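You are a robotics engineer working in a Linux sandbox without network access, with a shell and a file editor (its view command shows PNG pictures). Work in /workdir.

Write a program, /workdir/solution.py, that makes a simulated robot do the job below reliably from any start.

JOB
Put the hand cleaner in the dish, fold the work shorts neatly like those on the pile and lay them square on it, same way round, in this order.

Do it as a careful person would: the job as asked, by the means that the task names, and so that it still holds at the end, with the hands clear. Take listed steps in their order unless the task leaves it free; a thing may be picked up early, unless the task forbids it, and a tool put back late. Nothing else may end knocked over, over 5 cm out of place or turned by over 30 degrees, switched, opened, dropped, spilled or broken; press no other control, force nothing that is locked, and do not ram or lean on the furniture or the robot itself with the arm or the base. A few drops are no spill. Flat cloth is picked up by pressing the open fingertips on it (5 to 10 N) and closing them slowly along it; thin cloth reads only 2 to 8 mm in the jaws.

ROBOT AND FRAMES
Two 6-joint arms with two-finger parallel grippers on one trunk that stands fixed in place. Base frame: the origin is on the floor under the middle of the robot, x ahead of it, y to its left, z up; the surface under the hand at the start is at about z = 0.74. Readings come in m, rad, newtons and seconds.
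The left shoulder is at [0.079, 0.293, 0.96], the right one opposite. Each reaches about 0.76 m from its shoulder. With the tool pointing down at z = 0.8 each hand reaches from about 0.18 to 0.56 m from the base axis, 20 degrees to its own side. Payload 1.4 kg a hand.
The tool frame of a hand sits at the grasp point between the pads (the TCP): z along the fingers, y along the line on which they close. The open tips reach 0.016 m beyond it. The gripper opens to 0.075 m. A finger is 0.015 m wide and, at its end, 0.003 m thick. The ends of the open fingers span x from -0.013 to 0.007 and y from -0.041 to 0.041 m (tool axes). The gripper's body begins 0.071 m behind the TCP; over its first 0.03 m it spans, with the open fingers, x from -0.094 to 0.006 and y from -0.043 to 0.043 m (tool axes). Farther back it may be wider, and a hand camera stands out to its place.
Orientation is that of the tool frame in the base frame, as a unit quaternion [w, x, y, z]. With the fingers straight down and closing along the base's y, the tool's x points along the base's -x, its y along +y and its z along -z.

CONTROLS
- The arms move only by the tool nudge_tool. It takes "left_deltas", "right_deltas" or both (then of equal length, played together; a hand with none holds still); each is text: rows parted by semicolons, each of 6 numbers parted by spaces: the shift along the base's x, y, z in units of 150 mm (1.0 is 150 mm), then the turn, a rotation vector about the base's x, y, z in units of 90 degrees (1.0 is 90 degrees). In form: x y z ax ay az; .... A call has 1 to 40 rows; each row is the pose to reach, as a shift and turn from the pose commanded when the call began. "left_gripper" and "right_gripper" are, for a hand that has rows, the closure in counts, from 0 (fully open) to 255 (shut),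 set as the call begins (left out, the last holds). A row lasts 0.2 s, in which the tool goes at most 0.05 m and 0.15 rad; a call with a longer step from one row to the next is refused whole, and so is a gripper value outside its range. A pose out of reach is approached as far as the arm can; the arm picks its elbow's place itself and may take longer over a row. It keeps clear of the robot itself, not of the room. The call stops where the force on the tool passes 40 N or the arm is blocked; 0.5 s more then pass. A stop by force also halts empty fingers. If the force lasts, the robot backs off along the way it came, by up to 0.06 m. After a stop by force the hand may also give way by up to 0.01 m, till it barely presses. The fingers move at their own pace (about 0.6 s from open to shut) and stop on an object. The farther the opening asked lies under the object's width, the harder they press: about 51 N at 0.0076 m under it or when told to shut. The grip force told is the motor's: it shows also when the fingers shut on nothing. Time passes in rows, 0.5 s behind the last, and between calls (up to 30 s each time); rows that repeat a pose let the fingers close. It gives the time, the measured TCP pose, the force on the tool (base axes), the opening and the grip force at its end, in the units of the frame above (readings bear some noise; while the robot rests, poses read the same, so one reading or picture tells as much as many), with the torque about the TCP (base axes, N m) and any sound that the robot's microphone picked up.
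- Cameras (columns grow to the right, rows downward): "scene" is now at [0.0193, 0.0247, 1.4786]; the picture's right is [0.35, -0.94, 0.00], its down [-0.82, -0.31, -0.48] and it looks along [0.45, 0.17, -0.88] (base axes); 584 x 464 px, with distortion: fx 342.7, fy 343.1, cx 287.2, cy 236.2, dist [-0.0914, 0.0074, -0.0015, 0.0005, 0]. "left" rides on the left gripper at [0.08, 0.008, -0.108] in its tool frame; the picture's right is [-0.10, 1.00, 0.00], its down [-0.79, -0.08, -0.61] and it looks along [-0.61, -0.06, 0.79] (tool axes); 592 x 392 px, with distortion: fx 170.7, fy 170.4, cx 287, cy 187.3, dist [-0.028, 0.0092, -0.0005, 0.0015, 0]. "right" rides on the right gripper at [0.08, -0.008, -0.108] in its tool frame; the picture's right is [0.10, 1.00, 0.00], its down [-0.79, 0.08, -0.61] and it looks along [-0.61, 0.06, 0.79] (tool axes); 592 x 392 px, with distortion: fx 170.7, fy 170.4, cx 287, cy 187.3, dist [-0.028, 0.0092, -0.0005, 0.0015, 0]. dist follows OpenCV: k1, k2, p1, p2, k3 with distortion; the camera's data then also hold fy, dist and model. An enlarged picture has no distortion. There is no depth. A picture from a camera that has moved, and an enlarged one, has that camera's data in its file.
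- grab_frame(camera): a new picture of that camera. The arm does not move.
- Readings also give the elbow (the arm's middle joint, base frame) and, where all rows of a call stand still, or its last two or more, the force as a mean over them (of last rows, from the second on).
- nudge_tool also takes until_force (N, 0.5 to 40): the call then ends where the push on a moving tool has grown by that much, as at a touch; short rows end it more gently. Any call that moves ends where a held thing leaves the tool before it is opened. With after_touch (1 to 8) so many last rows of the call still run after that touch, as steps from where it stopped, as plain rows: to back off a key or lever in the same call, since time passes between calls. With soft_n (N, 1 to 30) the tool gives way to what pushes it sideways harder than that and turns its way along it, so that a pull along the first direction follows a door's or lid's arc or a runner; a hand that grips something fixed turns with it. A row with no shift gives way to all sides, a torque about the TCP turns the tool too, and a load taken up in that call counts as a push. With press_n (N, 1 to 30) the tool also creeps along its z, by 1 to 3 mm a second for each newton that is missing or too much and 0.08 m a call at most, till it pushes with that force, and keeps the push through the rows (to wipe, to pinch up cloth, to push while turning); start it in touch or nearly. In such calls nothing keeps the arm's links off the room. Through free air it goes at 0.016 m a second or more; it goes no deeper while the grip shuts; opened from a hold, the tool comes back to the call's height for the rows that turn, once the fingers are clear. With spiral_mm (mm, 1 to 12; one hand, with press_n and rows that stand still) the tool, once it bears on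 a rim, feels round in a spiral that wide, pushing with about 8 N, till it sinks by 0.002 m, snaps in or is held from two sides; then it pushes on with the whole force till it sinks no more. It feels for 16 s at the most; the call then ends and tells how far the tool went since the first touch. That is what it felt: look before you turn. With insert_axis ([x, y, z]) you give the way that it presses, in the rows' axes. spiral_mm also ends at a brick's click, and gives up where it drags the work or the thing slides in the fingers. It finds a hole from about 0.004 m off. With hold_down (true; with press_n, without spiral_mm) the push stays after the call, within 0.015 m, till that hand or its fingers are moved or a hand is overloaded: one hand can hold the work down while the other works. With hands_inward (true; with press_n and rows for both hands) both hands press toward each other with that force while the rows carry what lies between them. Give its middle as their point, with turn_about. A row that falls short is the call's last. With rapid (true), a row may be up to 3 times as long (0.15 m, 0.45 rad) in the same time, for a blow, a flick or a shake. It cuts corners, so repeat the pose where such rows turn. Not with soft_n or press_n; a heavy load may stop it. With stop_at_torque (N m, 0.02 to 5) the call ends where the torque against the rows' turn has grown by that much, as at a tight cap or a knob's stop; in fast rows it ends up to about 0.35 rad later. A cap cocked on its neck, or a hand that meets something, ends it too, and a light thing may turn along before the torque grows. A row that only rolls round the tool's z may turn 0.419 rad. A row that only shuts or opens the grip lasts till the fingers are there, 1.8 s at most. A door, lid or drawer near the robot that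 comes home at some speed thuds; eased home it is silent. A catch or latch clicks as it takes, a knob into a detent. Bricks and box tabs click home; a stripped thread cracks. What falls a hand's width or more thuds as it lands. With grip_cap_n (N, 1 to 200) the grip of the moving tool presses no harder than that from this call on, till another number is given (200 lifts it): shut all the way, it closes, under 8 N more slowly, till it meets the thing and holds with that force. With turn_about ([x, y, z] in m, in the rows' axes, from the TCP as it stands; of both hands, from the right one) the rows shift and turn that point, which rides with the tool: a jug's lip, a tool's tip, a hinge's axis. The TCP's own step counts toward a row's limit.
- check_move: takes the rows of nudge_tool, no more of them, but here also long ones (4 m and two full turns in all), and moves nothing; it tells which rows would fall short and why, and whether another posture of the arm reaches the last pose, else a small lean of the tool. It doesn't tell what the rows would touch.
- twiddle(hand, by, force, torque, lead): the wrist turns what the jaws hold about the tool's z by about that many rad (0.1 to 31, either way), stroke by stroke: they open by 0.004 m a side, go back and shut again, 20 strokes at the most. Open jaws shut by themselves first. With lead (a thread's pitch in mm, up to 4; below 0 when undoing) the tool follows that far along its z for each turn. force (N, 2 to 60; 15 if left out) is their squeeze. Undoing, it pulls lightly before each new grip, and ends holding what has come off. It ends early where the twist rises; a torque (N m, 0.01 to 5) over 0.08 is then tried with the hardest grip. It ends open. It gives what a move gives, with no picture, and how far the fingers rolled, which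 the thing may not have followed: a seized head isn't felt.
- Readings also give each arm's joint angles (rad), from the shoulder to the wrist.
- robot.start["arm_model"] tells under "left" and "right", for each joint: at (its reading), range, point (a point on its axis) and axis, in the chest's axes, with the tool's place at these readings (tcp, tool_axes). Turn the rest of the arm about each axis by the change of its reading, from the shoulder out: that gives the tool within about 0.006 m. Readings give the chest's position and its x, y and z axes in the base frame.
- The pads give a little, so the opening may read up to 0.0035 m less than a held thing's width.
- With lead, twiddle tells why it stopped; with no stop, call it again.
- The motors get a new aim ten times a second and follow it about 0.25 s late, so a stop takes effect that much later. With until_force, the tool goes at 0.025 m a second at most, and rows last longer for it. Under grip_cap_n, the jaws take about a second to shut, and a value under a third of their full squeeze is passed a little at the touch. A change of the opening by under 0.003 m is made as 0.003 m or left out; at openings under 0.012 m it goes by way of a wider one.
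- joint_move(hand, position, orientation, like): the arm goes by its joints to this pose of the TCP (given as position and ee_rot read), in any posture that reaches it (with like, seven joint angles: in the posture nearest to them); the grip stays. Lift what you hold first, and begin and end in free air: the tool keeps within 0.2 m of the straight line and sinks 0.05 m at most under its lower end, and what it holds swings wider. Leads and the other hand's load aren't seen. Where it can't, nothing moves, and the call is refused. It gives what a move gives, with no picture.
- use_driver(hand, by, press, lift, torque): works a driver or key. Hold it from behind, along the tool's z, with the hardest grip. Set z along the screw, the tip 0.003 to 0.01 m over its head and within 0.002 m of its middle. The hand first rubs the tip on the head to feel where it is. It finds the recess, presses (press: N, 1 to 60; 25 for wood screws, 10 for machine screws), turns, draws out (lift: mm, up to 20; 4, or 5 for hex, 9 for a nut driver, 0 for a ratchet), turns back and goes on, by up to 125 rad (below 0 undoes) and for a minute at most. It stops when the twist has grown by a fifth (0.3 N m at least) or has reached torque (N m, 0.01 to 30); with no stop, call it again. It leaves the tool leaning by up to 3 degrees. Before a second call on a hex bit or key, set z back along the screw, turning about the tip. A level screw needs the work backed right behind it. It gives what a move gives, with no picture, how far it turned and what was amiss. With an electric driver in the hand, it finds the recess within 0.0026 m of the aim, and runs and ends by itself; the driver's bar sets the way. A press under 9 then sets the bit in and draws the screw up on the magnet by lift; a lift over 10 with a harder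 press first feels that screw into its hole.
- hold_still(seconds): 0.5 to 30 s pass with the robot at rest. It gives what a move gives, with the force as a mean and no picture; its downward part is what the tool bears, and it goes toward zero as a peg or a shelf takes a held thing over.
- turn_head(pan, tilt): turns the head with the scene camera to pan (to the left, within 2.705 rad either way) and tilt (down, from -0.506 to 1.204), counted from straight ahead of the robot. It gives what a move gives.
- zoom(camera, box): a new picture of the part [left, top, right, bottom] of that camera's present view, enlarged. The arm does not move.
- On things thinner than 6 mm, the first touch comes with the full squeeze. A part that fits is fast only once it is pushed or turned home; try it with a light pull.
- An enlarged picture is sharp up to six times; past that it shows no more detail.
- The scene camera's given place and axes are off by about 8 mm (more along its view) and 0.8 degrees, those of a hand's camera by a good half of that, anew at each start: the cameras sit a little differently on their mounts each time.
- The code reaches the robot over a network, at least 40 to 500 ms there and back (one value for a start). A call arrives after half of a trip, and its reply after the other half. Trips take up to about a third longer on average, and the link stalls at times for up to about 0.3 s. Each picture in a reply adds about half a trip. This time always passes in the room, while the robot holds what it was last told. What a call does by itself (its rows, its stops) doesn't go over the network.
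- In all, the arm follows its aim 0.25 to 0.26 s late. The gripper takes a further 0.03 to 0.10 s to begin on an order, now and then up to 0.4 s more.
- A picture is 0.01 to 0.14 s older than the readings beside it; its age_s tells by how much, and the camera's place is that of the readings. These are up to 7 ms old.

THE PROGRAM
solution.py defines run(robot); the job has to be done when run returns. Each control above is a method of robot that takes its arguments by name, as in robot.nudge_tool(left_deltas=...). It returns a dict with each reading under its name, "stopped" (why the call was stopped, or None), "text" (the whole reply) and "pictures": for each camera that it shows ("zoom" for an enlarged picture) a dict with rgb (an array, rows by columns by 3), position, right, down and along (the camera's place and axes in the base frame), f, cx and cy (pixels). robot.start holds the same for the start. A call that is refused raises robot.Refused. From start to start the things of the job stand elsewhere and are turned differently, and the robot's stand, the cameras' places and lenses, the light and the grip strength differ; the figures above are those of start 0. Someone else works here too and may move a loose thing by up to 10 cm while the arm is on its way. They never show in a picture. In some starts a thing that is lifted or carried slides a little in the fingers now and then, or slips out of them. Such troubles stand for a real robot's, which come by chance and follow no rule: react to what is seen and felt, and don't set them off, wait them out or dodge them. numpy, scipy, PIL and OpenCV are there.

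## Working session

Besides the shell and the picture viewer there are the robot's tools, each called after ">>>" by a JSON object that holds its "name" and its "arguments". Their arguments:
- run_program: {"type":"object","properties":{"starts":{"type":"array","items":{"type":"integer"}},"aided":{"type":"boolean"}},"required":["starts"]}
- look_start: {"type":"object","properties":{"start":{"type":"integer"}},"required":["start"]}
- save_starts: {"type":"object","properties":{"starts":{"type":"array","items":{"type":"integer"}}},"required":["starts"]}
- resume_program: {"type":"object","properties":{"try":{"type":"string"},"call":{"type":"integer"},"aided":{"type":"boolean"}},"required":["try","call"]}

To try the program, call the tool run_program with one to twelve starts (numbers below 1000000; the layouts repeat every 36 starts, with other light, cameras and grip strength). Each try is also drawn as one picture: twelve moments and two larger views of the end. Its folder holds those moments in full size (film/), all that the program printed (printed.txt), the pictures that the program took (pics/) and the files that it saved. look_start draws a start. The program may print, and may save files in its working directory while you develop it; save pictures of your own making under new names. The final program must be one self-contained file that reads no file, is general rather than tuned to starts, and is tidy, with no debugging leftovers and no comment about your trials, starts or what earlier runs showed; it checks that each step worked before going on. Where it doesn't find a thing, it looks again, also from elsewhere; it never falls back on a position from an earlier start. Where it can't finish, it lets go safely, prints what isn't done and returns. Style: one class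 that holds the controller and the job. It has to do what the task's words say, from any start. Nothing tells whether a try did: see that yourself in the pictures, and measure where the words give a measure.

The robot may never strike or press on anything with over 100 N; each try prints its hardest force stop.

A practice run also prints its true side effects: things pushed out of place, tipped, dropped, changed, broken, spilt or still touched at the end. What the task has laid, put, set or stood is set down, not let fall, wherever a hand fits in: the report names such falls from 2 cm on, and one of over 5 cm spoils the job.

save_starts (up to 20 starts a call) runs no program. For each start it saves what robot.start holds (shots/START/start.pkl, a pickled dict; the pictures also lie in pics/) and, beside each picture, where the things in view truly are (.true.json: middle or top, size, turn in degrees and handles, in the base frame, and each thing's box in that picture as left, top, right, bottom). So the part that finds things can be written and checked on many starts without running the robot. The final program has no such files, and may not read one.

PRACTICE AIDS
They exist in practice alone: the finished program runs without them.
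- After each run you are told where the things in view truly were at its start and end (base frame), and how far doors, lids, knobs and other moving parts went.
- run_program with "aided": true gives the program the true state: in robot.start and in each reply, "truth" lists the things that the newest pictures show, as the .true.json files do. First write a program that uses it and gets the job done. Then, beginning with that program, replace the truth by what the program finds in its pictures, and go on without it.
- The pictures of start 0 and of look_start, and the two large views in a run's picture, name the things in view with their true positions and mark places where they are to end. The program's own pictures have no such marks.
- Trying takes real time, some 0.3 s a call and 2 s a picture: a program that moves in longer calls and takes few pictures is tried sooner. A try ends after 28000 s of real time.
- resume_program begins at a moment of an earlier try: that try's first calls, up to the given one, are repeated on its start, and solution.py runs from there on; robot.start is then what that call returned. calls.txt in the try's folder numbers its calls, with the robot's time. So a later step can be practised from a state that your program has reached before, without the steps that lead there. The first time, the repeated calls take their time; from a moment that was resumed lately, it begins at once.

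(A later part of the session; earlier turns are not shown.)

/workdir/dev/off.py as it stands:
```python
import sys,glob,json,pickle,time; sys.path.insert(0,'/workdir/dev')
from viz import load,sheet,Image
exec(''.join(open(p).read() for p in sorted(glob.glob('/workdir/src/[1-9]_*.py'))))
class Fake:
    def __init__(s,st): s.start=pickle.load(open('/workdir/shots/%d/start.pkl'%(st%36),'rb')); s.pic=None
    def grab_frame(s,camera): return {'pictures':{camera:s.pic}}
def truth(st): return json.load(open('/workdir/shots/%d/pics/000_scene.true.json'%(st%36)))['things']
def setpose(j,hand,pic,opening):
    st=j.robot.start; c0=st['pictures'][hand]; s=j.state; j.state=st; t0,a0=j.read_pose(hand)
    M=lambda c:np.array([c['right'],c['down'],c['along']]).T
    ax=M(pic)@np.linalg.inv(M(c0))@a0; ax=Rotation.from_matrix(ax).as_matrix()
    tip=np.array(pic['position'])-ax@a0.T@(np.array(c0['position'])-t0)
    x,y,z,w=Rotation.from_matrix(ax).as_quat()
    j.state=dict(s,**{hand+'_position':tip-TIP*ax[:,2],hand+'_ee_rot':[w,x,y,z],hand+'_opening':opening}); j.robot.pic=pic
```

>>> {"name": "run_program", "arguments": {"starts": [1072,1073,1074,1075,1076,1077,1078,1079,1080,1081,1082,1083]}}

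```text
start 1072: the program ran to its end; ended at 164 s after 114 calls; force stops 0; side effects: none; picture: runs/163_start1072/film.png
truly, at the start (base frame, m): hand cleaner middle [0.365, -0.35, 0.798], turned -90.0 degrees; blue work shorts middle [0.468, 0.14, 0.743], its own corners (two of the hem, then the upper outer ends) [[0.214, 0.444, 0.746], [0.247, -0.189, 0.746], [0.72, -0.046, 0.747], [0.699, 0.347, 0.751]], the middle of its top edge [0.71, 0.152, 0.742], 100% lying open; folded blue shorts middle [0.369, -0.394, 0.764], turned -89.0 degrees; folded blue shorts middle [0.349, -0.397, 0.748], turned -91.0 degrees; dish middle [0.629, -0.354, 0.75], turned -67.0 degrees
truly, at the end (base frame, m): hand cleaner middle [0.627, -0.355, 0.77], turned -63.0 degrees; dish top [0.629, -0.354, 0.744], turned -67.0 degrees; blue work shorts middle [0.358, -0.372, 0.781], its own corners (two of the hem, then the upper outer ends) [[0.42, -0.556, 0.765], [0.431, -0.56, 0.779], [0.511, -0.416, 0.774], [0.494, -0.425, 0.789]], the middle of its top edge [0.497, -0.233, 0.793], 31% lying open; folded blue shorts middle [0.369, -0.393, 0.764], turned -89.0 degrees; folded blue shorts middle [0.349, -0.397, 0.748], turned -92.0 degrees
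Done.

start 1073: the program ran to its end; ended at 157 s after 119 calls; force stops 0; side effects: none; picture: runs/163_start1073/film.png
truly, at the start (base frame, m): hand cleaner middle [0.314, -0.305, 0.798], turned -86.0 degrees; dish top [0.666, -0.213, 0.744], turned -82.0 degrees; blue work shorts middle [0.418, 0.19, 0.743], its own corners (two of the hem, then the upper outer ends) [[0.164, 0.494, 0.746], [0.197, -0.139, 0.746], [0.67, 0.004, 0.747], [0.649, 0.397, 0.751]], the middle of its top edge [0.66, 0.202, 0.742], 100% lying open; folded blue shorts middle [0.321, -0.348, 0.764], turned -84.0 degrees; folded blue shorts middle [0.303, -0.349, 0.748], turned -87.0 degrees; dish middle [0.666, -0.213, 0.75], turned -82.0 degrees
truly, at the end (base frame, m): hand cleaner middle [0.668, -0.217, 0.77], turned -26.0 degrees; dish top [0.666, -0.213, 0.744], turned -82.0 degrees; blue work shorts middle [0.299, -0.321, 0.781], its own corners (two of the hem, then the upper outer ends) [[0.38, -0.491, 0.773], [0.387, -0.489, 0.784], [0.458, -0.37, 0.776], [0.451, -0.359, 0.794]], the middle of its top edge [0.437, -0.176, 0.786], 31% lying open
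Done.

start 1074: the program ran to its end; ended at 146 s after 101 calls; force stops 0; side effects: none; picture: runs/163_start1074/film.png
truly, at the start (base frame, m): hand cleaner middle [0.328, -0.231, 0.798], turned -88.0 degrees; dish top [0.586, -0.162, 0.744], turned -112.0 degrees; blue work shorts middle [0.418, 0.24, 0.743], its own corners (two of the hem, then the upper outer ends) [[0.164, 0.544, 0.746], [0.197, -0.089, 0.746], [0.67, 0.054, 0.747], [0.649, 0.447, 0.751]], the middle of its top edge [0.66, 0.252, 0.742], 100% lying open; folded blue shorts middle [0.333, -0.275, 0.764], turned -87.0 degrees; folded blue shorts middle [0.314, -0.277, 0.748], turned -90.0 degrees; dish middle [0.586, -0.162, 0.75], turned -112.0 degrees
truly, at the end (base frame, m): hand cleaner middle [0.589, -0.165, 0.77], turned -47.0 degrees; dish top [0.586, -0.162, 0.744], turned -112.0 degrees; blue work shorts middle [0.32, -0.251, 0.781], its own corners (two of the hem, then the upper outer ends) [[0.381, -0.437, 0.77], [0.406, -0.426, 0.772], [0.459, -0.31, 0.774], [0.46, -0.306, 0.793]], the middle of its top edge [0.46, -0.116, 0.782], 31% lying open; folded blue shorts middle [0.333, -0.275, 0.764], turned -87.0 degrees
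Done.

start 1075: the program ran to its end; ended at 203 s after 115 calls; force stops 0; side effects: none; picture: runs/163_start1075/film.png
truly, at the start (base frame, m): hand cleaner middle [0.326, -0.234, 0.798], turned -95.0 degrees; dish top [0.62, -0.064, 0.744], turned -123.0 degrees; blue work shorts middle [0.421, 0.344, 0.743], its own corners (two of the hem, then the upper outer ends) [[0.154, 0.637, 0.746], [0.214, 0.006, 0.746], [0.68, 0.169, 0.747], [0.643, 0.56, 0.751]], the middle of its top edge [0.662, 0.367, 0.742], 100% lying open; folded blue shorts middle [0.326, -0.278, 0.764], turned -94.0 degrees; folded blue shorts middle [0.306, -0.274, 0.748], turned -96.0 degrees; dish middle [0.62, -0.064, 0.75], turned -123.0 degrees
truly, at the end (base frame, m): hand cleaner middle [0.612, -0.062, 0.77], turned -67.0 degrees; dish top [0.617, -0.064, 0.744], turned -121.0 degrees; blue work shorts middle [0.316, -0.251, 0.781], its own corners (two of the hem, then the upper outer ends) [[0.348, -0.445, 0.767], [0.366, -0.439, 0.777], [0.462, -0.314, 0.773], [0.455, -0.315, 0.791]], the middle of its top edge [0.471, -0.126, 0.787], 32% lying open
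Done.

start 1076: the program ran to its end; ended at 157 s after 105 calls; force stops 0; side effects: none; picture: runs/163_start1076/film.png
truly, at the start (base frame, m): hand cleaner middle [0.308, -0.231, 0.798], turned -90.0 degrees; dish top [0.552, -0.072, 0.744], turned -53.0 degrees; blue work shorts middle [0.418, 0.29, 0.743], its own corners (two of the hem, then the upper outer ends) [[0.164, 0.594, 0.746], [0.197, -0.039, 0.746], [0.67, 0.104, 0.747], [0.649, 0.497, 0.751]], the middle of its top edge [0.66, 0.303, 0.742], 100% lying open; folded blue shorts middle [0.312, -0.274, 0.764], turned -89.0 degrees; folded blue shorts middle [0.293, -0.278, 0.748], turned -92.0 degrees; dish middle [0.552, -0.072, 0.75], turned -53.0 degrees
truly, at the end (base frame, m): hand cleaner middle [0.556, -0.072, 0.77], turned -34.0 degrees; dish top [0.552, -0.072, 0.744], turned -53.0 degrees; blue work shorts middle [0.302, -0.258, 0.782], its own corners (two of the hem, then the upper outer ends) [[0.387, -0.415, 0.767], [0.406, -0.413, 0.775], [0.449, -0.314, 0.774], [0.442, -0.317, 0.793]], the middle of its top edge [0.44, -0.126, 0.789], 30% lying open; folded blue shorts middle [0.312, -0.274, 0.764], turned -89.0 degrees
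Done.

start 1077: the program ran to its end; ended at 176 s after 118 calls; force stops 0; side effects: none; picture: runs/163_start1077/film.png
truly, at the start (base frame, m): hand cleaner middle [0.365, -0.256, 0.798], turned -90.0 degrees; dish top [0.639, -0.134, 0.744], turned -94.0 degrees; blue work shorts middle [0.458, 0.296, 0.743], its own corners (two of the hem, then the upper outer ends) [[0.195, 0.592, 0.746], [0.247, -0.04, 0.746], [0.715, 0.118, 0.747], [0.682, 0.509, 0.751]], the middle of its top edge [0.699, 0.315, 0.742], 100% lying open; folded blue shorts middle [0.37, -0.3, 0.764], turned -89.0 degrees; folded blue shorts middle [0.35, -0.303, 0.748], turned -91.0 degrees; dish middle [0.639, -0.134, 0.75], turned -94.0 degrees
truly, at the end (base frame, m): hand cleaner middle [0.636, -0.138, 0.77], turned -55.0 degrees; dish top [0.639, -0.134, 0.744], turned -94.0 degrees; blue work shorts middle [0.358, -0.279, 0.781], its own corners (two of the hem, then the upper outer ends) [[0.436, -0.441, 0.773], [0.448, -0.447, 0.779], [0.518, -0.33, 0.776], [0.491, -0.331, 0.796]], the middle of its top edge [0.493, -0.142, 0.793], 31% lying open; folded blue shorts middle [0.37, -0.3, 0.764], turned -89.0 degrees
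Done.

start 1078: the program ran to its end; ended at 172 s after 109 calls; force stops 0; side effects: none; picture: runs/163_start1078/film.png
truly, at the start (base frame, m): hand cleaner middle [0.321, -0.247, 0.798], turned -91.0 degrees; dish top [0.647, -0.164, 0.744], turned -91.0 degrees; blue work shorts middle [0.443, 0.31, 0.743], its own corners (two of the hem, then the upper outer ends) [[0.159, 0.586, 0.747], [0.258, -0.041, 0.746], [0.713, 0.151, 0.747], [0.651, 0.539, 0.751]], the middle of its top edge [0.682, 0.347, 0.742], 100% lying open; folded blue shorts middle [0.324, -0.291, 0.764], turned -90.0 degrees; folded blue shorts middle [0.305, -0.293, 0.748], turned -93.0 degrees
truly, at the end (base frame, m): hand cleaner middle [0.651, -0.167, 0.77], turned -45.0 degrees; dish top [0.647, -0.164, 0.744], turned -91.0 degrees; blue work shorts middle [0.307, -0.275, 0.781], its own corners (two of the hem, then the upper outer ends) [[0.35, -0.417, 0.773], [0.392, -0.443, 0.77], [0.471, -0.321, 0.776], [0.451, -0.326, 0.793]], the middle of its top edge [0.451, -0.136, 0.794], 31% lying open; folded blue shorts middle [0.324, -0.291, 0.764], turned -90.0 degrees
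Done.

start 1079: the program ran to its end; ended at 176 s after 110 calls; force stops 0; side effects: none; picture: runs/163_start1079/film.png
truly, at the start (base frame, m): hand cleaner middle [0.429, -0.266, 0.798], turned -93.0 degrees; dish top [0.758, -0.185, 0.744], turned -57.0 degrees; blue work shorts middle [0.518, 0.24, 0.743], its own corners (two of the hem, then the upper outer ends) [[0.264, 0.544, 0.746], [0.297, -0.089, 0.746], [0.77, 0.054, 0.747], [0.749, 0.446, 0.751]], the middle of its top edge [0.76, 0.252, 0.742], 100% lying open; folded blue shorts middle [0.431, -0.309, 0.764], turned -92.0 degrees; folded blue shorts middle [0.411, -0.308, 0.748], turned -94.0 degrees
truly, at the end (base frame, m): hand cleaner middle [0.757, -0.185, 0.77], turned -89.0 degrees; dish top [0.758, -0.185, 0.744], turned -57.0 degrees; blue work shorts middle [0.421, -0.285, 0.781], its own corners (two of the hem, then the upper outer ends) [[0.473, -0.46, 0.773], [0.486, -0.472, 0.784], [0.571, -0.342, 0.775], [0.56, -0.345, 0.793]], the middle of its top edge [0.572, -0.153, 0.791], 31% lying open; folded blue shorts middle [0.431, -0.309, 0.764], turned -92.0 degrees
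Done.

start 1080: the program ran to its end; ended at 148 s after 105 calls; force stops 0; side effects: none; picture: runs/163_start1080/film.png
truly, at the start (base frame, m): hand cleaner middle [0.409, -0.25, 0.798], turned -87.0 degrees; dish top [0.661, -0.146, 0.744], turned -82.0 degrees; blue work shorts middle [0.5, 0.342, 0.743], its own corners (two of the hem, then the upper outer ends) [[0.238, 0.639, 0.746], [0.288, 0.007, 0.746], [0.756, 0.163, 0.747], [0.725, 0.554, 0.751]], the middle of its top edge [0.741, 0.361, 0.742], 100% lying open; folded blue shorts middle [0.416, -0.293, 0.764], turned -86.0 degrees; folded blue shorts middle [0.397, -0.294, 0.748], turned -88.0 degrees
truly, at the end (base frame, m): hand cleaner middle [0.657, -0.147, 0.77], turned -72.0 degrees; dish top [0.661, -0.146, 0.744], turned -82.0 degrees; blue work shorts middle [0.408, -0.275, 0.781], its own corners (two of the hem, then the upper outer ends) [[0.461, -0.45, 0.755], [0.483, -0.458, 0.773], [0.562, -0.31, 0.774], [0.556, -0.316, 0.791]], the middle of its top edge [0.54, -0.125, 0.791], 32% lying open; folded blue shorts middle [0.416, -0.293, 0.764], turned -86.0 degrees
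Done.

start 1081: the program ran to its end; ended at 151 s after 121 calls; force stops 0; side effects: none; picture: runs/163_start1081/film.png
truly, at the start (base frame, m): hand cleaner middle [0.359, -0.243, 0.798], turned -92.0 degrees; dish top [0.721, -0.102, 0.744], turned -60.0 degrees; blue work shorts middle [0.468, 0.29, 0.743], its own corners (two of the hem, then the upper outer ends) [[0.214, 0.594, 0.746], [0.247, -0.039, 0.746], [0.72, 0.104, 0.747], [0.699, 0.497, 0.751]], the middle of its top edge [0.71, 0.302, 0.742], 100% lying open; folded blue shorts middle [0.362, -0.287, 0.764], turned -90.0 degrees; folded blue shorts middle [0.342, -0.288, 0.748], turned -93.0 degrees
truly, at the end (base frame, m): hand cleaner middle [0.718, -0.107, 0.77], turned -88.0 degrees; dish top [0.721, -0.102, 0.744], turned -60.0 degrees; blue work shorts middle [0.349, -0.256, 0.781], its own corners (two of the hem, then the upper outer ends) [[0.391, -0.445, 0.77], [0.4, -0.45, 0.783], [0.494, -0.318, 0.775], [0.481, -0.316, 0.795]], the middle of its top edge [0.499, -0.127, 0.791], 31% lying open; folded blue shorts middle [0.362, -0.287, 0.764], turned -90.0 degrees; folded blue shorts middle [0.342, -0.288, 0.748], turned -93.0 degrees
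Done.

start 1082: the program ran to its end; ended at 177 s after 111 calls; force stops 0; side effects: none; picture: runs/163_start1082/film.png
truly, at the start (base frame, m): hand cleaner middle [0.371, -0.301, 0.798], turned -89.0 degrees; dish top [0.72, -0.162, 0.744], turned -78.0 degrees; blue work shorts middle [0.468, 0.24, 0.743], its own corners (two of the hem, then the upper outer ends) [[0.214, 0.544, 0.746], [0.247, -0.089, 0.746], [0.72, 0.054, 0.747], [0.699, 0.447, 0.751]], the middle of its top edge [0.71, 0.252, 0.742], 100% lying open; folded blue shorts middle [0.376, -0.344, 0.764], turned -88.0 degrees; folded blue shorts middle [0.356, -0.347, 0.748], turned -90.0 degrees
truly, at the end (base frame, m): hand cleaner middle [0.717, -0.163, 0.77], turned -52.0 degrees; dish top [0.72, -0.162, 0.744], turned -78.0 degrees; blue work shorts middle [0.365, -0.32, 0.781], its own corners (two of the hem, then the upper outer ends) [[0.439, -0.489, 0.773], [0.456, -0.492, 0.781], [0.514, -0.369, 0.775], [0.501, -0.375, 0.791]], the middle of its top edge [0.503, -0.184, 0.793], 31% lying open; folded blue shorts middle [0.376, -0.344, 0.764], turned -88.0 degrees; folded blue shorts middle [0.356, -0.347, 0.748], turned -90.0 degrees
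Done.

start 1083: the program ran to its end; ended at 143 s after 103 calls; force stops 0; side effects: none; picture: runs/163_start1083/film.png
truly, at the start (base frame, m): hand cleaner middle [0.367, -0.229, 0.798], turned -87.0 degrees; dish top [0.697, -0.221, 0.744], turned -113.0 degrees; blue work shorts middle [0.468, 0.24, 0.743], its own corners (two of the hem, then the upper outer ends) [[0.214, 0.544, 0.746], [0.247, -0.089, 0.746], [0.72, 0.054, 0.747], [0.699, 0.447, 0.751]], the middle of its top edge [0.71, 0.252, 0.742], 100% lying open; folded blue shorts middle [0.373, -0.272, 0.764], turned -86.0 degrees; folded blue shorts middle [0.355, -0.273, 0.748], turned -88.0 degrees; dish middle [0.697, -0.221, 0.75], turned -113.0 degrees
truly, at the end (base frame, m): hand cleaner middle [0.696, -0.224, 0.77], turned -70.0 degrees; dish top [0.697, -0.221, 0.744], turned -113.0 degrees; blue work shorts middle [0.368, -0.25, 0.781], its own corners (two of the hem, then the upper outer ends) [[0.447, -0.428, 0.77], [0.473, -0.415, 0.77], [0.522, -0.286, 0.773], [0.513, -0.282, 0.792]], the middle of its top edge [0.491, -0.097, 0.791], 32% lying open; folded blue shorts middle [0.373, -0.272, 0.764], turned -86.0 degrees
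Done.
```

```bash
cd /workdir/dev; python meas.py <<EOF
1072 369 -393 -89 420 -556 431 -560 511 -416 494 -425 497 -233
1073 321 -348 -84 380 -491 387 -489 458 -370 451 -359 437 -176
1074 333 -275 -87 381 -437 406 -426 459 -310 460 -306 460 -116
1075 326 -278 -94 348 -445 366 -439 462 -314 455 -315 471 -126
1076 312 -274 -89 387 -415 406 -413 449 -314 442 -317 440 -126
1077 370 -300 -89 436 -441 448 -447 518 -330 491 -331 493 -142
1078 324 -291 -90 350 -417 392 -443 471 -321 451 -326 451 -136
1079 431 -309 -92 473 -460 486 -472 571 -342 560 -345 572 -153
1080 416 -293 -86 461 -450 483 -458 562 -310 556 -316 540 -125
1081 362 -287 -90 391 -445 400 -450 494 -318 481 -316 499 -127
1082 376 -344 -88 439 -489 456 -492 514 -369 501 -375 503 -184
1083 373 -272 -86 447 -428 473 -415 522 -286 513 -282 491 -97
EOF
cat meas.py; python w2.py 163 | cut -c1-200; python fin.py 163; cat w2.py | head -60
```

```text
1072 hems  187 -322 /  198 -326 waists  263 -192 /  281 -183 neck  270    0  width>=325 far 280
1073 hems  183 -306 /  190 -305 waists  267 -183 /  273 -194 neck  272    1  width>=307 far 272
1074 hems  178 -322 /  204 -313 waists  264 -196 /  263 -200 neck  274   -6  width>=316 far 274
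1075 hems  173 -323 /  190 -316 waists  270 -186 /  277 -184 neck  273    4  width>=326 far 277
1076 hems  212 -300 /  231 -299 waists  268 -203 /  275 -200 neck  270  -12  width>=288 far 275
1077 hems  203 -300 /  214 -306 waists  259 -191 /  286 -191 neck  265   -2  width>=304 far 286
1078 hems  165 -284 /  207 -310 waists  266 -193 /  286 -188 neck  266   -3  width>=307 far 286
1079 hems  186 -307 /  200 -319 waists  269 -189 /  280 -186 neck  274    3  width>=321 far 280
1080 hems  173 -318 /  194 -327 waists  277 -191 /  283 -185 neck  274    1  width>=328 far 283
1081 hems  168 -316 /  177 -321 waists  258 -187 /  271 -189 neck  276    2  width>=323 far 276
1082 hems  197 -305 /  214 -309 waists  263 -193 /  276 -188 neck  272   -3  width>=306 far 276
1083 hems  202 -319 /  229 -308 waists  278 -178 /  287 -182 neck  269    8  width>=327 far 286
"""stdin: start pile_x pile_y pile_yaw  hem1(x y) hem2(x y) waist1(x y) waist2(x y) neck(x y), in mm"""
import sys,numpy as np
for l in sys.stdin:
    if not l.strip(): continue
    a=np.array(l.split(),float); y=np.radians(a[3]+90); R=np.array([[np.cos(y),np.sin(y)],[-np.sin(y),np.cos(y)]])
    L=(a[4:].reshape(-1,2)-a[1:3])@R.T+[139,-158]
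    right=min(L[:2,1]); f=lambda p:'%4d %4d'%tuple(np.round(p))
    print(int(a[0]),'hems',f(L[0]),'/',f(L[1]),'waists',f(L[3]),'/',f(L[2]),'neck',f(L[4]),' width>=%d'%(L[4,1]-right),'far %d'%L[2:,0].max())
163 1072 x y  440  138 yaw   3 l r w    6 -328  334 dif None rims  nan -170 -190 -190 -190 -190 -194 -204 -288
163 1073 x y  390  188 yaw   3 l r w    4 -310  314 dif None rims  nan  -30 -184 -184 -184 -184 -188 -196 -200
163 1074 x y  390  238 yaw   3 l r w    2 -318  320 dif None rims  nan -184 -192 -192 -192 -194 -196 -252 -296
163 1075 x y  393  340 yaw   5 l r w    2 -322  324 dif None rims  nan -182 -186 -188 -188 -188 -194 -200 -236
163 1076 x y  390  288 yaw   3 l r w   -0 -304  304 dif None rims  nan -198 -202 -202 -202 -202 -286 -290 -290
163 1077 x y  430  292 yaw   4 l r w    2 -312  314 dif None rims  nan -182 -190 -192 -194 -196 -200 -294 -298
163 1078 x y  416  304 yaw   9 l r w    4 -314  318 dif None rims  nan -178 -192 -192 -192 -192 -198 -204 -294
163 1079 x y  490  237 yaw   3 l r w    4 -322  326 dif None rims  -16 -188 -188 -188 -188 -192 -196 -204 -308
163 1080 x y  472  339 yaw   4 l r w    4 -324  328 dif None rims -182 -188 -188 -190 -190 -198 -204 -216 -286
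163 1081 x y  440  288 yaw   3 l r w   -0 -326  326 dif None rims  nan  -40 -186 -188 -188 -188 -188 -194 -210
163 1082 x y  440  238 yaw   3 l r w    2 -316  318 dif None rims  nan  -42 -194 -196 -194 -194 -198 -298 -302
163 1083 x y  440  238 yaw   3 l r w    4 -320  324 dif None rims -172 -178 -180 -182 -182 -190 -280 -292 -296
FOLD_SKEW = 0.0038
# outline measures of the finished pile from the last scene picture of whole tries
import sys,glob,os,re; sys.path.insert(0,'/workdir/dev')
from off import *
from k5 import frames
for r in sys.argv[1].split(','):
  for d in sorted(glob.glob('/workdir/runs/%s_*'%r)):
    st=int(re.search(r'start(\d+)',d).group(1)); j=Job(Fake(st)); S,P=frames(j,st%36)
    ps=sorted(glob.glob(d+'/pics/*_scene.png'))
    j.robot.pic=load(ps[1][:-4]); j.look()
    if not j.find_flat_shorts(): continue
    j.find_pile(); j.robot.pic=load(ps[-1][:-4]); c=j.look()
    top,hem=(j.top_view(c,j.blue(c),PILE_TOP+z)>0.5 for z in (0.02,0.004))
    left=j.sides(j.pile,top,[0.255])[0,0]; right=np.nanmin(j.sides(j.pile,hem,np.arange(0.12,0.26,0.004))[1])
    rims=j.sides(j.pile,top,np.arange(0.28,0.20,-0.01))[1]
    t=open(d+'/printed.txt').read(); m=re.search(r'dif (\d+)',t); sk=re.search(r'FOLD_SKEW = ([\d.]+)|skew = (.*)',open(d+'/solution.py').read())
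    y=j.spot(S,0.21,0,0); f=lambda a:' '.join('%4.0f'%(1000*x) for x in np.ravel(a))
    print(r,'%4d'%st,'x y',f(y[:2]),'yaw %3.0f'%S[2],'l r w',f([left,right,left-right]),'dif',m and m.group(1),'rims',f(rims))
  print(sk and sk.group(0))
```

View /workdir/pics/a.png

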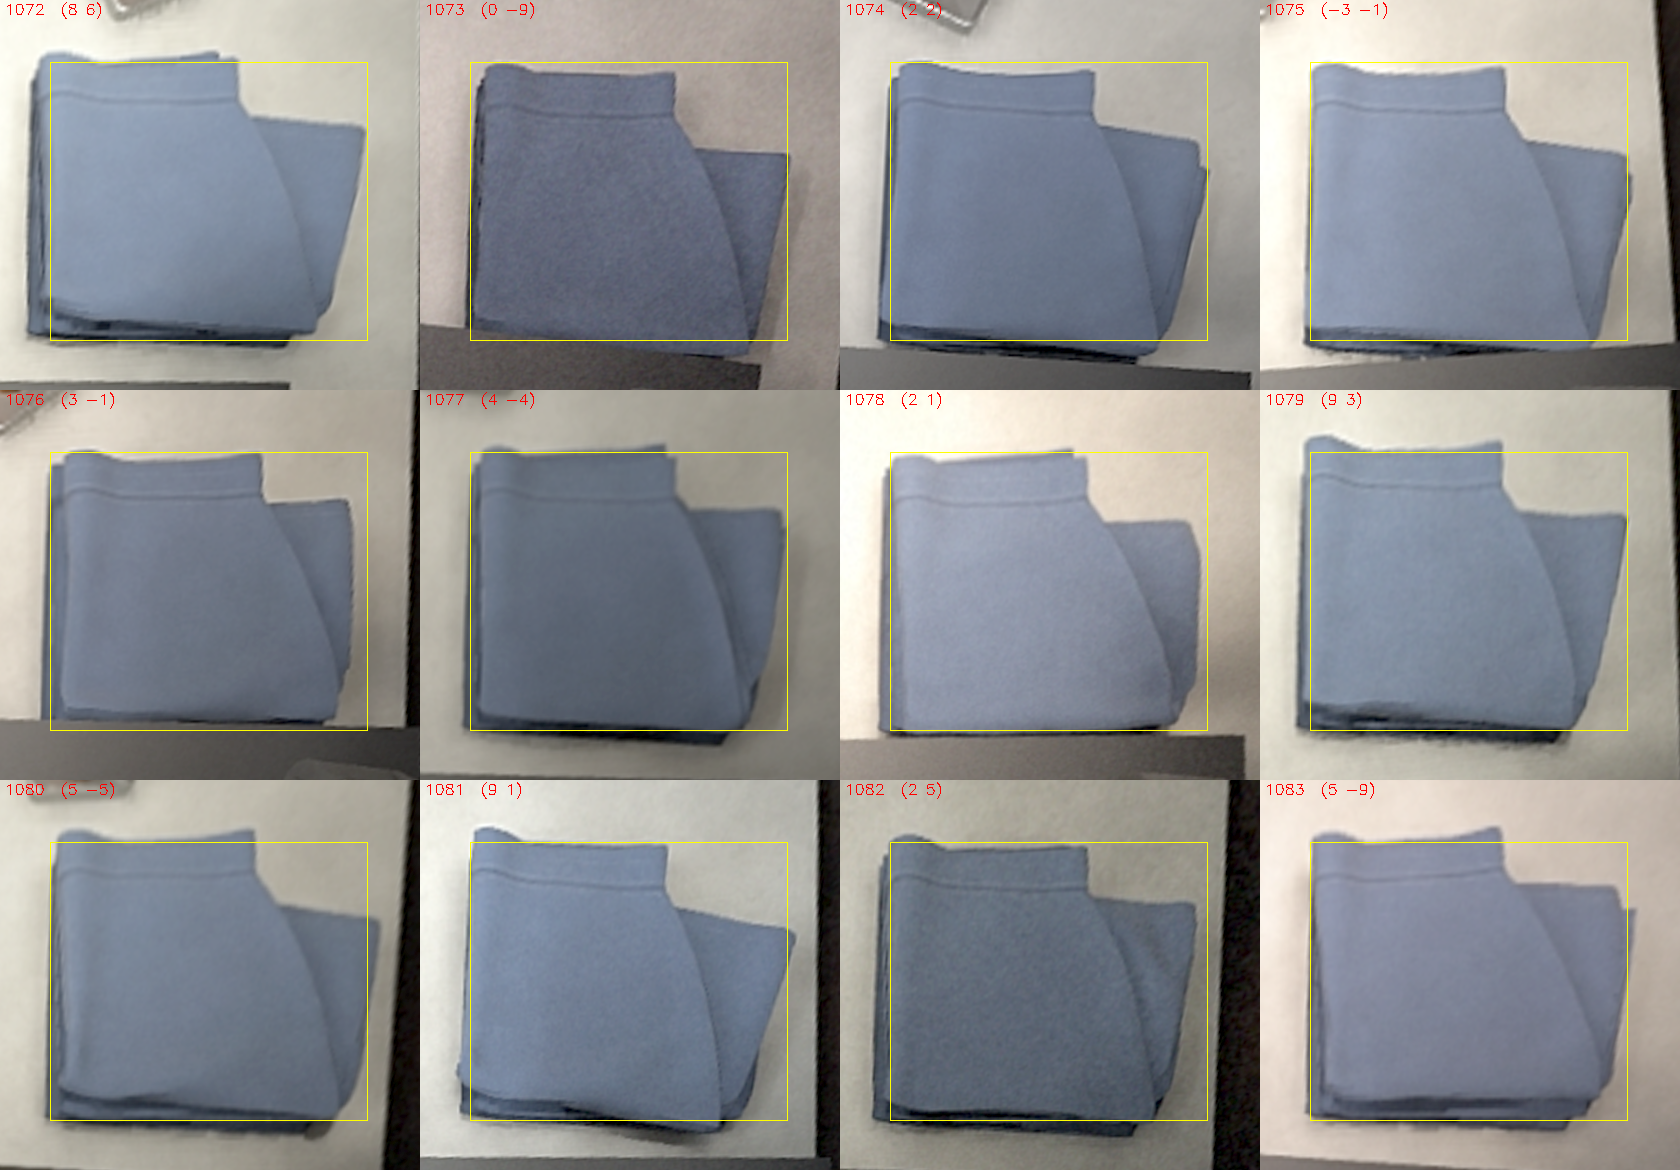

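```bash
cd /workdir; wc solution.py; cat src/*.py | diff - solution.py && echo same; cat solution.py | head -420
```

```text
 1091  6815 58142 solution.py
same
"""Put the hand cleaner in the dish, then fold the work shorts and lay them on the pile."""
import re

import cv2
import numpy as np
from scipy import ndimage, optimize
from scipy.spatial.transform import Rotation

HANDS = ("left", "right")
UP = np.array([0.0, 0.0, 1.0])
RING = np.array([[np.cos(angle), np.sin(angle), 0] for angle in np.radians(np.arange(0, 360, 15))])
JOINTS = [0, 1, 3, 4, 5, 6]     # the entries of the joint readings that move
TIP = 0.016                     # from the TCP to the fingertips
WIDE = 0.075                    # the widest opening

TABLE = 0.74
CLOTH_TOP = TABLE + 0.004
PILE_TOP = TABLE + 0.032
DISH_FLOOR, DISH_RIM = TABLE + 0.004, TABLE + 0.02
DISH_HALF = np.array([0.055, 0.05])
JAR_RADIUS, JAR_HEIGHT = 0.0265, 0.052
JAR_GRIP = 0.036                # the height above its foot at which the hand cleaner is held

# The left half of the flat shorts: (from the hem, from the centre line), crotch first.
HALF = np.array([[191, 0], [179, 12], [158, 18], [0, 35], [0, 317], [167, 303], [192, 287], [248, 281],
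                 [300, 267], [348, 249], [398, 226], [445, 200], [485, 197], [481, 150], [481, 0]]) / 1000
OUTLINE = np.r_[HALF, HALF[-2:0:-1] * [1, -1]]
LENGTH = 0.481
FOLDED_LENGTH, FOLDED_WIDTH = 0.272, 0.317
HALVED_WAIST = 0.188            # the width of the waistband once the shorts are halved
FLIP_AT = 0.07                  # how far from the hem the left half is taken to be turned over
BESIDE = 0.004                  # how far beside that half's edge the outer finger is set
FOLD_AT = 0.21                  # how far from the hem the shorts are folded across
FOLD_SKEW = 0.0038              # the left hand pinches so much nearer to the waist, the right one to the hem
FOLD_ROLL = 0.012               # the width that the round of the lengthwise fold takes up
ONE_PLY, TWO_PLIES, FOUR_PLIES = 0.001, 0.0029, 0.0047      # the least openings of fingers that hold these

# Top views of the table: the x of each row and the y of each column.
CELL = 0.002
GRID = np.dstack(np.meshgrid(np.arange(0.08, 0.96, CELL), np.arange(-0.70, 0.82, CELL), indexing="ij"))


class Job:
    """Controller and job. A pose is (fingertip place, tool axes); a frame is (x, y, yaw) on the table."""

    def __init__(self, robot):
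        self.robot = robot
        self.state = robot.start
        self.arms = {hand: self.read_arm(robot.start, hand) for hand in HANDS}
        self.shift = {hand: np.zeros(3) for hand in HANDS}      # true fingertip place less the one read
        self.skew = {hand: np.eye(3) for hand in HANDS}         # true tool axes in those read
        self.mount = {hand: None for hand in HANDS}             # error of the hand camera's place, tool axes
        self.head_error = np.zeros(6)                           # turn and shift of the scene camera
        self.scene = None                                       # the last picture of the scene camera
        self.shorts = self.pile = None                          # frames
        self.jar = self.dish = None
        self.shorts_mask = self.pile_mask = self.hidden = None  # top views
        self.landmarks = []
        self.crease = 0.0                                       # the v of the lengthwise fold in the shorts' frame
        self.across = {}                                        # the hands' errors where they pinch the second fold
        self.grips = {}                                         # the (u, v) of the shorts that each hand holds
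        for hand in HANDS:
            self.fit_mount(hand, self.prepare(robot.start["pictures"][hand]))

    # ---------------------------------------------------------------- geometry

    @staticmethod
    def turn(vector):
        return cv2.Rodrigues(np.array(vector, float))[0]

    @staticmethod
    def between(first, second):
        """The rotation vector that takes the first axes to the second."""
        return Rotation.from_matrix(second @ first.T).as_rotvec()

    @staticmethod
    def attitude(heading, pitch=0.0, lean=0.0):
        """Tool axes from degrees: fingers down, closing across the heading, then pitched along it and leant left."""
        return Rotation.from_euler("ZXY", [heading, lean, -pitch], degrees=True).as_matrix() @ np.diag([-1.0, 1, -1])

    @staticmethod
    def along(heading):
        return np.array([np.cos(np.radians(heading)), np.sin(np.radians(heading)), 0.0])

    def spot(self, frame, u, v, z):
        """The place that lies u along and v to the left in a frame."""
        return np.array([frame[0], frame[1], z]) + u * self.along(frame[2]) + v * self.along(frame[2] + 90)

    def local(self, frame, points):
        """The (u, v) of places in a frame."""
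        axes = np.array([self.along(frame[2])[:2], self.along(frame[2] + 90)[:2]])
        return (points[..., :2] - frame[:2]) @ axes.T

    def shifted(self, frame, u, v=0.0, turn=0.0):
        return np.r_[self.spot(frame, u, v, 0)[:2], frame[2] + turn]

    def bearing(self, hand, place):
        """Direction in degrees and distance of a place from an arm's base."""
        x, y = place[:2] - self.arms[hand]["point"][0, :2]
        return np.degrees(np.arctan2(y, x)), np.hypot(x, y)

    # -------------------------------------------------------------- kinematics

    @staticmethod
    def read_arm(start, hand):
        model, chest = start["arm_model"][hand], np.array(start["chest position"])
        arm = {key: np.array(model[key])[JOINTS] for key in ("at", "range", "point", "axis")}
        arm["point"] += chest
        arm["axis"] /= np.linalg.norm(arm["axis"], axis=1)[:, None]
        arm["range"] += np.outer([0.09, 0.09, 0.09, 0.09, 0.09, 0.02], [1, -1])
        arm["range"][2] = 0.7, 2.75     # the elbow stays short of stretched and of folded
        arm["axes"] = Rotation.from_matrix(np.array(model["tool_axes"]).T).as_matrix()
        arm["tip"] = np.array(model["tcp"]) + chest + TIP * arm["axes"][:, 2]
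        return arm

    def forward(self, hand, joints):
        """Fingertip place, tool axes and Jacobian at these joint angles."""
        arm = self.arms[hand]
        turn, shift, points, axes = np.eye(3), np.zeros(3), [], []
        for point, axis, change in zip(arm["point"], arm["axis"], joints - arm["at"]):
            points.append(turn @ point + shift)
            axes.append(turn @ axis)
            step = self.turn(axis * change)
            shift = shift + turn @ (point - step @ point)
            turn = turn @ step
        tip = turn @ arm["tip"] + shift
        return tip, turn @ arm["axes"], np.c_[np.cross(axes, tip - points), axes].T

    def nearest(self, hand, pose, joints):
        """The pose in reach that keeps the fingertips' place and gives up least of the attitude, and its joints."""
        low, high = self.arms[hand]["range"].T
        weight = np.array([50.0, 50, 50, 1, 1, 1])

        def errors(joints):
            tip, axes, _ = self.forward(hand, joints)
            return weight * np.r_[tip - pose[0], self.between(pose[1], axes)]

        joints = optimize.least_squares(errors, np.clip(joints, low + 0.01, high - 0.01),
                                        lambda joints: weight[:, None] * self.forward(hand, joints)[2],
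                                        (low, high), ftol=1e-5, xtol=1e-4, max_nfev=100).x
        return self.forward(hand, joints)[:2], joints

    # ------------------------------------------------------------------ motion

    def read_pose(self, hand):
        w, x, y, z = self.state[hand + "_ee_rot"]
        axes = Rotation.from_quat([x, y, z, w]).as_matrix()
        return np.array(self.state[hand + "_position"]) + TIP * axes[:, 2], axes

    def pose(self, hand):
        """Where the hand is believed to be: its readings with what its camera last showed of their error."""
        tip, axes = self.read_pose(hand)
        return tip + self.shift[hand], axes @ self.skew[hand]

    def opening(self, hand):
        return self.state[hand + "_opening"]

    def subdivide(self, paths, step, angle):
        """Paths of equal length, from their second pose on, in steps no longer than these."""
        rows = {hand: [] for hand in paths}
        for legs in zip(*(zip(path, path[1:]) for path in paths.values())):
            turns = [self.between(a[1], b[1]) for a, b in legs]
            lengths = [np.linalg.norm(b[0] - a[0]) / step for a, b in legs]
            count = int(max(lengths + [np.linalg.norm(turn) / angle for turn in turns])) + 1
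            for hand, (a, b), turn in zip(paths, legs, turns):
                rows[hand] += [(a[0] + t * (b[0] - a[0]), self.turn(t * turn) @ a[1])
                               for t in np.arange(1, count + 1) / count]
        return rows

    def feasible(self, hand, path):
        joints = np.array(self.state[hand + "_joint angles"])[JOINTS]
        poses = []
        for pose in path:
            pose, joints = self.nearest(hand, pose, joints)
            poses.append(pose)
        return poses

    def as_read(self, hand, pose):
        return pose[0] - self.shift[hand], pose[1] @ self.skew[hand].T

    def deltas(self, rows):
        """The rows of a call. They count from the pose that is read, so the arm's present sag is carried along."""
        texts = {}
        for hand, poses in rows.items():
            start, start_axes = self.read_pose(hand)
            deltas = [np.r_[(tip - start - TIP * (axes - start_axes)[:, 2]) / 0.15,
                            self.between(start_axes, axes) / (np.pi / 2)] for tip, axes in poses]
            texts[hand + "_deltas"] = "; ".join(" ".join("%.5f" % v for v in row) for row in deltas)
        return texts

    def send(self, rows, opening=None, **options):
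        if opening is not None:
            options.update({hand + "_gripper": int(255 * (1 - opening / WIDE)) for hand in rows})
        self.state = self.robot.nudge_tool(**self.deltas(rows), **options)

    def meets_body(self, goals):
        """Whether the robot's body is in the way of these poses, with a little room to spare."""
        rows = {hand: self.feasible(hand, [self.as_read(hand, (tip - [0.004, 0, 0], axes))])
                for hand, (tip, axes) in goals.items()}
        return "body" in self.robot.check_move(**self.deltas(rows))["text"]

    def move(self, goals, speed=0.22, opening=None):
        """Take the hands together through their poses (one, or a list), at m/s. True if they came through."""
        paths = {}
        for hand, goal in goals.items():
            poses = goal if isinstance(goal, list) else [goal]
            paths[hand] = [self.read_pose(hand)] + [self.as_read(hand, pose) for pose in poses]
        step = 0.2 * speed
        paths = {hand: self.feasible(hand, path) for hand, path in self.subdivide(paths, step, 0.14).items()}
        for _ in range(6):
            rows = self.subdivide({hand: [self.read_pose(hand)] + path for hand, path in paths.items()}, 0.047, 0.147)
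            self.send({hand: poses[:40] for hand, poses in rows.items()}, opening)
            if self.state["stopped"]:
                return False
            short = re.search(r"out of reach.*?row (\d+)", self.state["text"])
            paths = {hand: poses[int(short.group(1)) if short else 40:] for hand, poses in rows.items()}
            if not all(paths.values()):
                return not short
        return False

    def miss(self, hand, goal):
        """How far the hand is from the nearest pose in reach; a turn counts as the way of a point 0.12 m off."""
        goal = self.feasible(hand, [self.as_read(hand, goal)])[0]
        tip, axes = self.read_pose(hand)
        return max(np.linalg.norm(goal[0] - tip), 0.12 * np.linalg.norm(self.between(axes, goal[1])))

    def settle(self, goals, within=0.003):
        """Work off what friction and sag leave between the hands and their poses."""
        for _ in range(4):
            goals = {hand: goal for hand, goal in goals.items() if self.miss(hand, goal) > within}
            if not goals or not self.move(goals, 0.1):
                break

    def stay(self, hands, rows, opening=None, **options):
        self.send({hand: [self.read_pose(hand)] * rows for hand in hands}, opening, **options)

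    def rise(self, hands, height, speed=0.15, opening=None):
        return self.move({hand: (self.pose(hand)[0] + height * UP, self.pose(hand)[1]) for hand in hands},
                         speed, opening)

    def park(self, hands=HANDS):
        """Lift the hands out of the scene camera's way; one that the robot's body holds up first goes ahead."""
        for _ in range(3):
            goals = {}
            for hand in hands:
                side = 1 if hand == "left" else -1
                tip, axes = self.pose(hand)
                if tip[2] < 1.12 or side * tip[1] < 0.3:
                    first = np.array([np.clip(tip[0], 0.33, 0.55), tip[1], max(tip[2], 0.88)])
                    goals[hand] = [(first, axes), (np.array([0.38, 0.31 * side, 1.02]), self.attitude(0, 30)),
                                   (np.array([0.40, 0.35 * side, 1.2]), self.attitude(8 * side, 70))]
            if not goals or self.move(goals):
                return
            self.move({hand: (self.pose(hand)[0] + [0.05, 0, 0], self.pose(hand)[1]) for hand in goals}, 0.1)

    # ------------------------------------------------------------------ vision

    def prepare(self, picture):
        """A picture with its blueness (tint, 0 on what is grey or overexposed) and brightness."""
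        view = {key: np.array(value) if isinstance(value, list) else value for key, value in picture.items()}
        smooth = cv2.GaussianBlur(view["rgb"].astype(np.float32), (0, 0), 0.6)
        tint, light = np.log((smooth[..., 2] + 10) / (smooth[..., 0] + 10)), smooth.mean(2)
        grey = tint[(light > min(100, np.percentile(light, 70))) & (tint < 0.06)]
        unclipped = np.interp(smooth.min(2), [195, 235], [1, 0])
        view.update(tint=unclipped * (tint - (np.median(grey) if grey.size else 0)), light=light)
        return view

    @staticmethod
    def moved(view, turn, shift, about):
        axes = {key: turn @ view[key] for key in ("right", "down", "along")}
        return dict(view, position=about + shift + turn @ (view["position"] - about), **axes)

    @staticmethod
    def lens(view):
        return np.array([[view["f"], 0, view["cx"]], [0, view["fy"], view["cy"]], [0, 0, 1]]), view["dist"]

    @staticmethod
    def project(view, points):
        offset = points - view["position"]
        depth = np.maximum(offset @ view["along"], 1e-3)
        x, y = (np.clip(offset @ view[axis] / depth, -2.4, 2.4) for axis in ("right", "down"))
        k1, k2, p1, p2, k3 = view["dist"]
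        r = x * x + y * y
        gain = 1 + r * (k1 + r * (k2 + r * k3))
        return np.stack([view["cx"] + view["f"] * (x * gain + 2 * p1 * x * y + p2 * (r + 2 * x * x)),
                         view["cy"] + view["fy"] * (y * gain + 2 * p2 * x * y + p1 * (r + 2 * y * y))], -1)

    def rays(self, view, pixels):
        flat = cv2.undistortPoints(np.array(pixels, float).reshape(-1, 1, 2), *self.lens(view))[:, 0]
        return flat[:, :1] * view["right"] + flat[:, 1:] * view["down"] + view["along"]

    @staticmethod
    def land(origin, rays, z):
        return origin + rays * (z - origin[2]) / np.minimum(rays[:, 2:], -1e-3)

    def top_view(self, view, image, z):
        pixels = self.project(view, np.dstack([GRID, np.full(GRID.shape[:2], z)])).astype(np.float32)
        return cv2.remap(image.astype(np.float32), pixels[..., 0], pixels[..., 1], cv2.INTER_LINEAR)

    @staticmethod
    def lookup(field, points):
        cells = np.moveaxis((points[..., :2] - GRID[0, 0]) / CELL, -1, 0)
        return ndimage.map_coordinates(field, cells, order=1, mode="nearest")

    @staticmethod
    def distances(mask):
        """The distance from a mask's rim, negative within it."""
        outside, inside = ndimage.distance_transform_edt(~mask), ndimage.distance_transform_edt(mask)
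        return CELL * np.where(mask, 0.5 - inside, outside - 0.5)

    @staticmethod
    def off_polygon(polygon, points):
        """The distance from a clockwise polygon, negative within it."""
        sides, offsets = np.roll(polygon, -1, 0) - polygon, points[:, None] - polygon
        share = np.clip((offsets * sides).sum(-1) / (sides * sides).sum(-1), 0, 1)
        gaps = np.linalg.norm(offsets - share[..., None] * sides, axis=-1)
        side, each = gaps.argmin(1), np.arange(len(points))
        cross = sides[side, 0] * offsets[each, side, 1] - sides[side, 1] * offsets[each, side, 0]
        return gaps[each, side] * np.sign(cross)

    @staticmethod
    def blobs(mask, least):
        """The connected parts of a mask, largest first."""
        labels, _ = ndimage.label(mask)
        sizes = np.bincount(labels.ravel())
        return [labels == k for k in np.argsort(-sizes) if k and sizes[k] >= least]

    @staticmethod
    def blue(view):
        return ndimage.binary_opening((view["tint"] > 0.18) & (view["light"] > 30), iterations=2)

    def cloth_edges(self, view):
        """Rays to where blue cloth ends against the bright table."""
        level = view["tint"] - 0.17
        bright = ndimage.maximum_filter(np.where(level < -0.08, view["light"], 0), 5)
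        wanted = ndimage.binary_dilation(self.blue(view), iterations=2) & (bright > 0.55 * np.percentile(bright, 95))
        pixels = []
        for down, right in ((0, 1), (1, 0)):
            here, there = level[:-1, :-1], np.roll(level, (-down, -right), (0, 1))[:-1, :-1]
            row, column = np.nonzero((here * there < 0) & wanted[:-1, :-1])
            share = here[row, column] / (here - there)[row, column]
            pixels.append(np.c_[column + share * right, row + share * down])
        pixels = np.concatenate(pixels)
        return self.rays(view, pixels) if len(pixels) else np.zeros((0, 3))

    def look(self):
        """A new, corrected picture of the scene camera."""
        view = self.prepare(self.robot.grab_frame(camera="scene")["pictures"]["scene"])
        self.scene = self.moved(view, self.turn(self.head_error[:3]), self.head_error[3:], view["position"])
        return self.scene

    def find_flat_shorts(self):
        """Fit the shorts' outline. Till they are handled, it also shows the scene camera's error in tilt and height."""
        view = self.scene
        doubt, slack = (0.02, 0.008) if self.grips else (1, 0.003)
        parts = self.blobs(self.top_view(view, self.blue(view), CLOTH_TOP) > 0.5, 0.15 / CELL ** 2)
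        if not parts:
            return False
        rays = self.cloth_edges(view)
        rays = rays[self.lookup(self.distances(parts[0]), self.land(view["position"], rays, CLOTH_TOP)) < 0.01][::3]

        def misses(x):
            points = self.land(view["position"] + x[3:6], rays @ self.turn(x[:3]).T, CLOTH_TOP)
            return self.off_polygon(OUTLINE, self.local(x[6:9], points)) - x[9]

        centre = GRID[parts[0]].mean(0)
        x = min((np.r_[np.zeros(6), centre - 0.22 * self.along(yaw)[:2], yaw, 0] for yaw in range(-180, 180, 10)),
                key=lambda guess: np.minimum(np.abs(misses(guess)), 0.05).sum())
        for noise in (0.02, 0.002):
            x = optimize.least_squares(
                lambda x: np.r_[np.arcsinh(misses(x) / noise), x[:6] / np.repeat([0.014, 0.009], 3) / doubt,
                                x[9] / 0.0005], x, x_scale=[0.01] * 8 + [1, 0.001]).x
        if np.percentile(np.abs(misses(x)), 70) > slack:
            return False
        self.shorts = x[6:9]
        self.head_error += x[:6]
        self.scene = self.moved(view, self.turn(x[:3]), x[3:6], view["position"])
        return True

    def find_pile(self):
        """The frame of the pile's top garment: its near left corner, and the way to its waistband."""
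        cloth = self.blue(self.scene) | ndimage.binary_dilation(self.orange(self.scene))
        low, high = (self.top_view(self.scene, cloth, z) > 0.5 for z in (CLOTH_TOP, PILE_TOP))
        flat = self.local(self.shorts, GRID)
        flat = (flat[..., 0] > -0.02) & (np.abs(flat[..., 1]) < self.half_width(flat[..., 0]) + 0.008)
        parts = [part for part in self.blobs(low & high & ~flat, 0.04 / CELL ** 2) if part.sum() < 0.11 / CELL ** 2]
        if not parts:
            return False
        footprint = ndimage.binary_fill_holes(parts[0])
        columns = np.nonzero(footprint.any(0))[0]
        columns = columns[int(0.5 * len(columns)):int(0.9 * len(columns))]
        far = GRID[len(GRID) - 1 - footprint[::-1, columns].argmax(0), columns]
        yaw = -np.degrees(np.arctan(np.polyfit(far[:, 1], far[:, 0], 1)[0]))
        frame = np.r_[far.mean(0), yaw]
        u, v = self.local(frame, GRID[footprint]).T
        self.pile = np.r_[self.spot(frame, -FOLDED_LENGTH + 0.004, v[np.abs(u + 0.1) < 0.05].max(), 0)[:2], yaw]
        self.pile_mask = footprint
        return True

    def over_pile(self, place, margin):
        return self.pile_mask is not None and self.lookup(self.distances(self.pile_mask), place[None])[0] < margin

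    @staticmethod
    def half_width(u):
        return np.interp(u, HALF[4:-2, 0], HALF[4:-2, 1])

    def line_image(self, view, scale):
        """The sharp edges of grey things, each as the cosine and sine of twice its direction; shadows drop out."""
        light = ndimage.gaussian_filter(view["light"], scale - 1)
        down, right = np.gradient(light / np.percentile(light, 90))
        steep = np.hypot(down, right)
        sharp = np.clip((steep - ndimage.grey_opening(steep, int(5 * scale))) * scale / 0.02, 0, 1)
        sharp[ndimage.binary_dilation(self.blue(view) | self.orange(view), iterations=3)] = 0
        twice = 2 * np.arctan2(right, -down)
        return np.dstack([sharp * np.cos(twice), sharp * np.sin(twice)]).astype(np.float32)

    def find_dish(self, view, near, spread):
        """The dish's floor as (x, y, z, tilt about x and y, yaw): where its model lies best on the edges seen.

        It is sought within a spread about a guess, and at each quarter turn of that.
```

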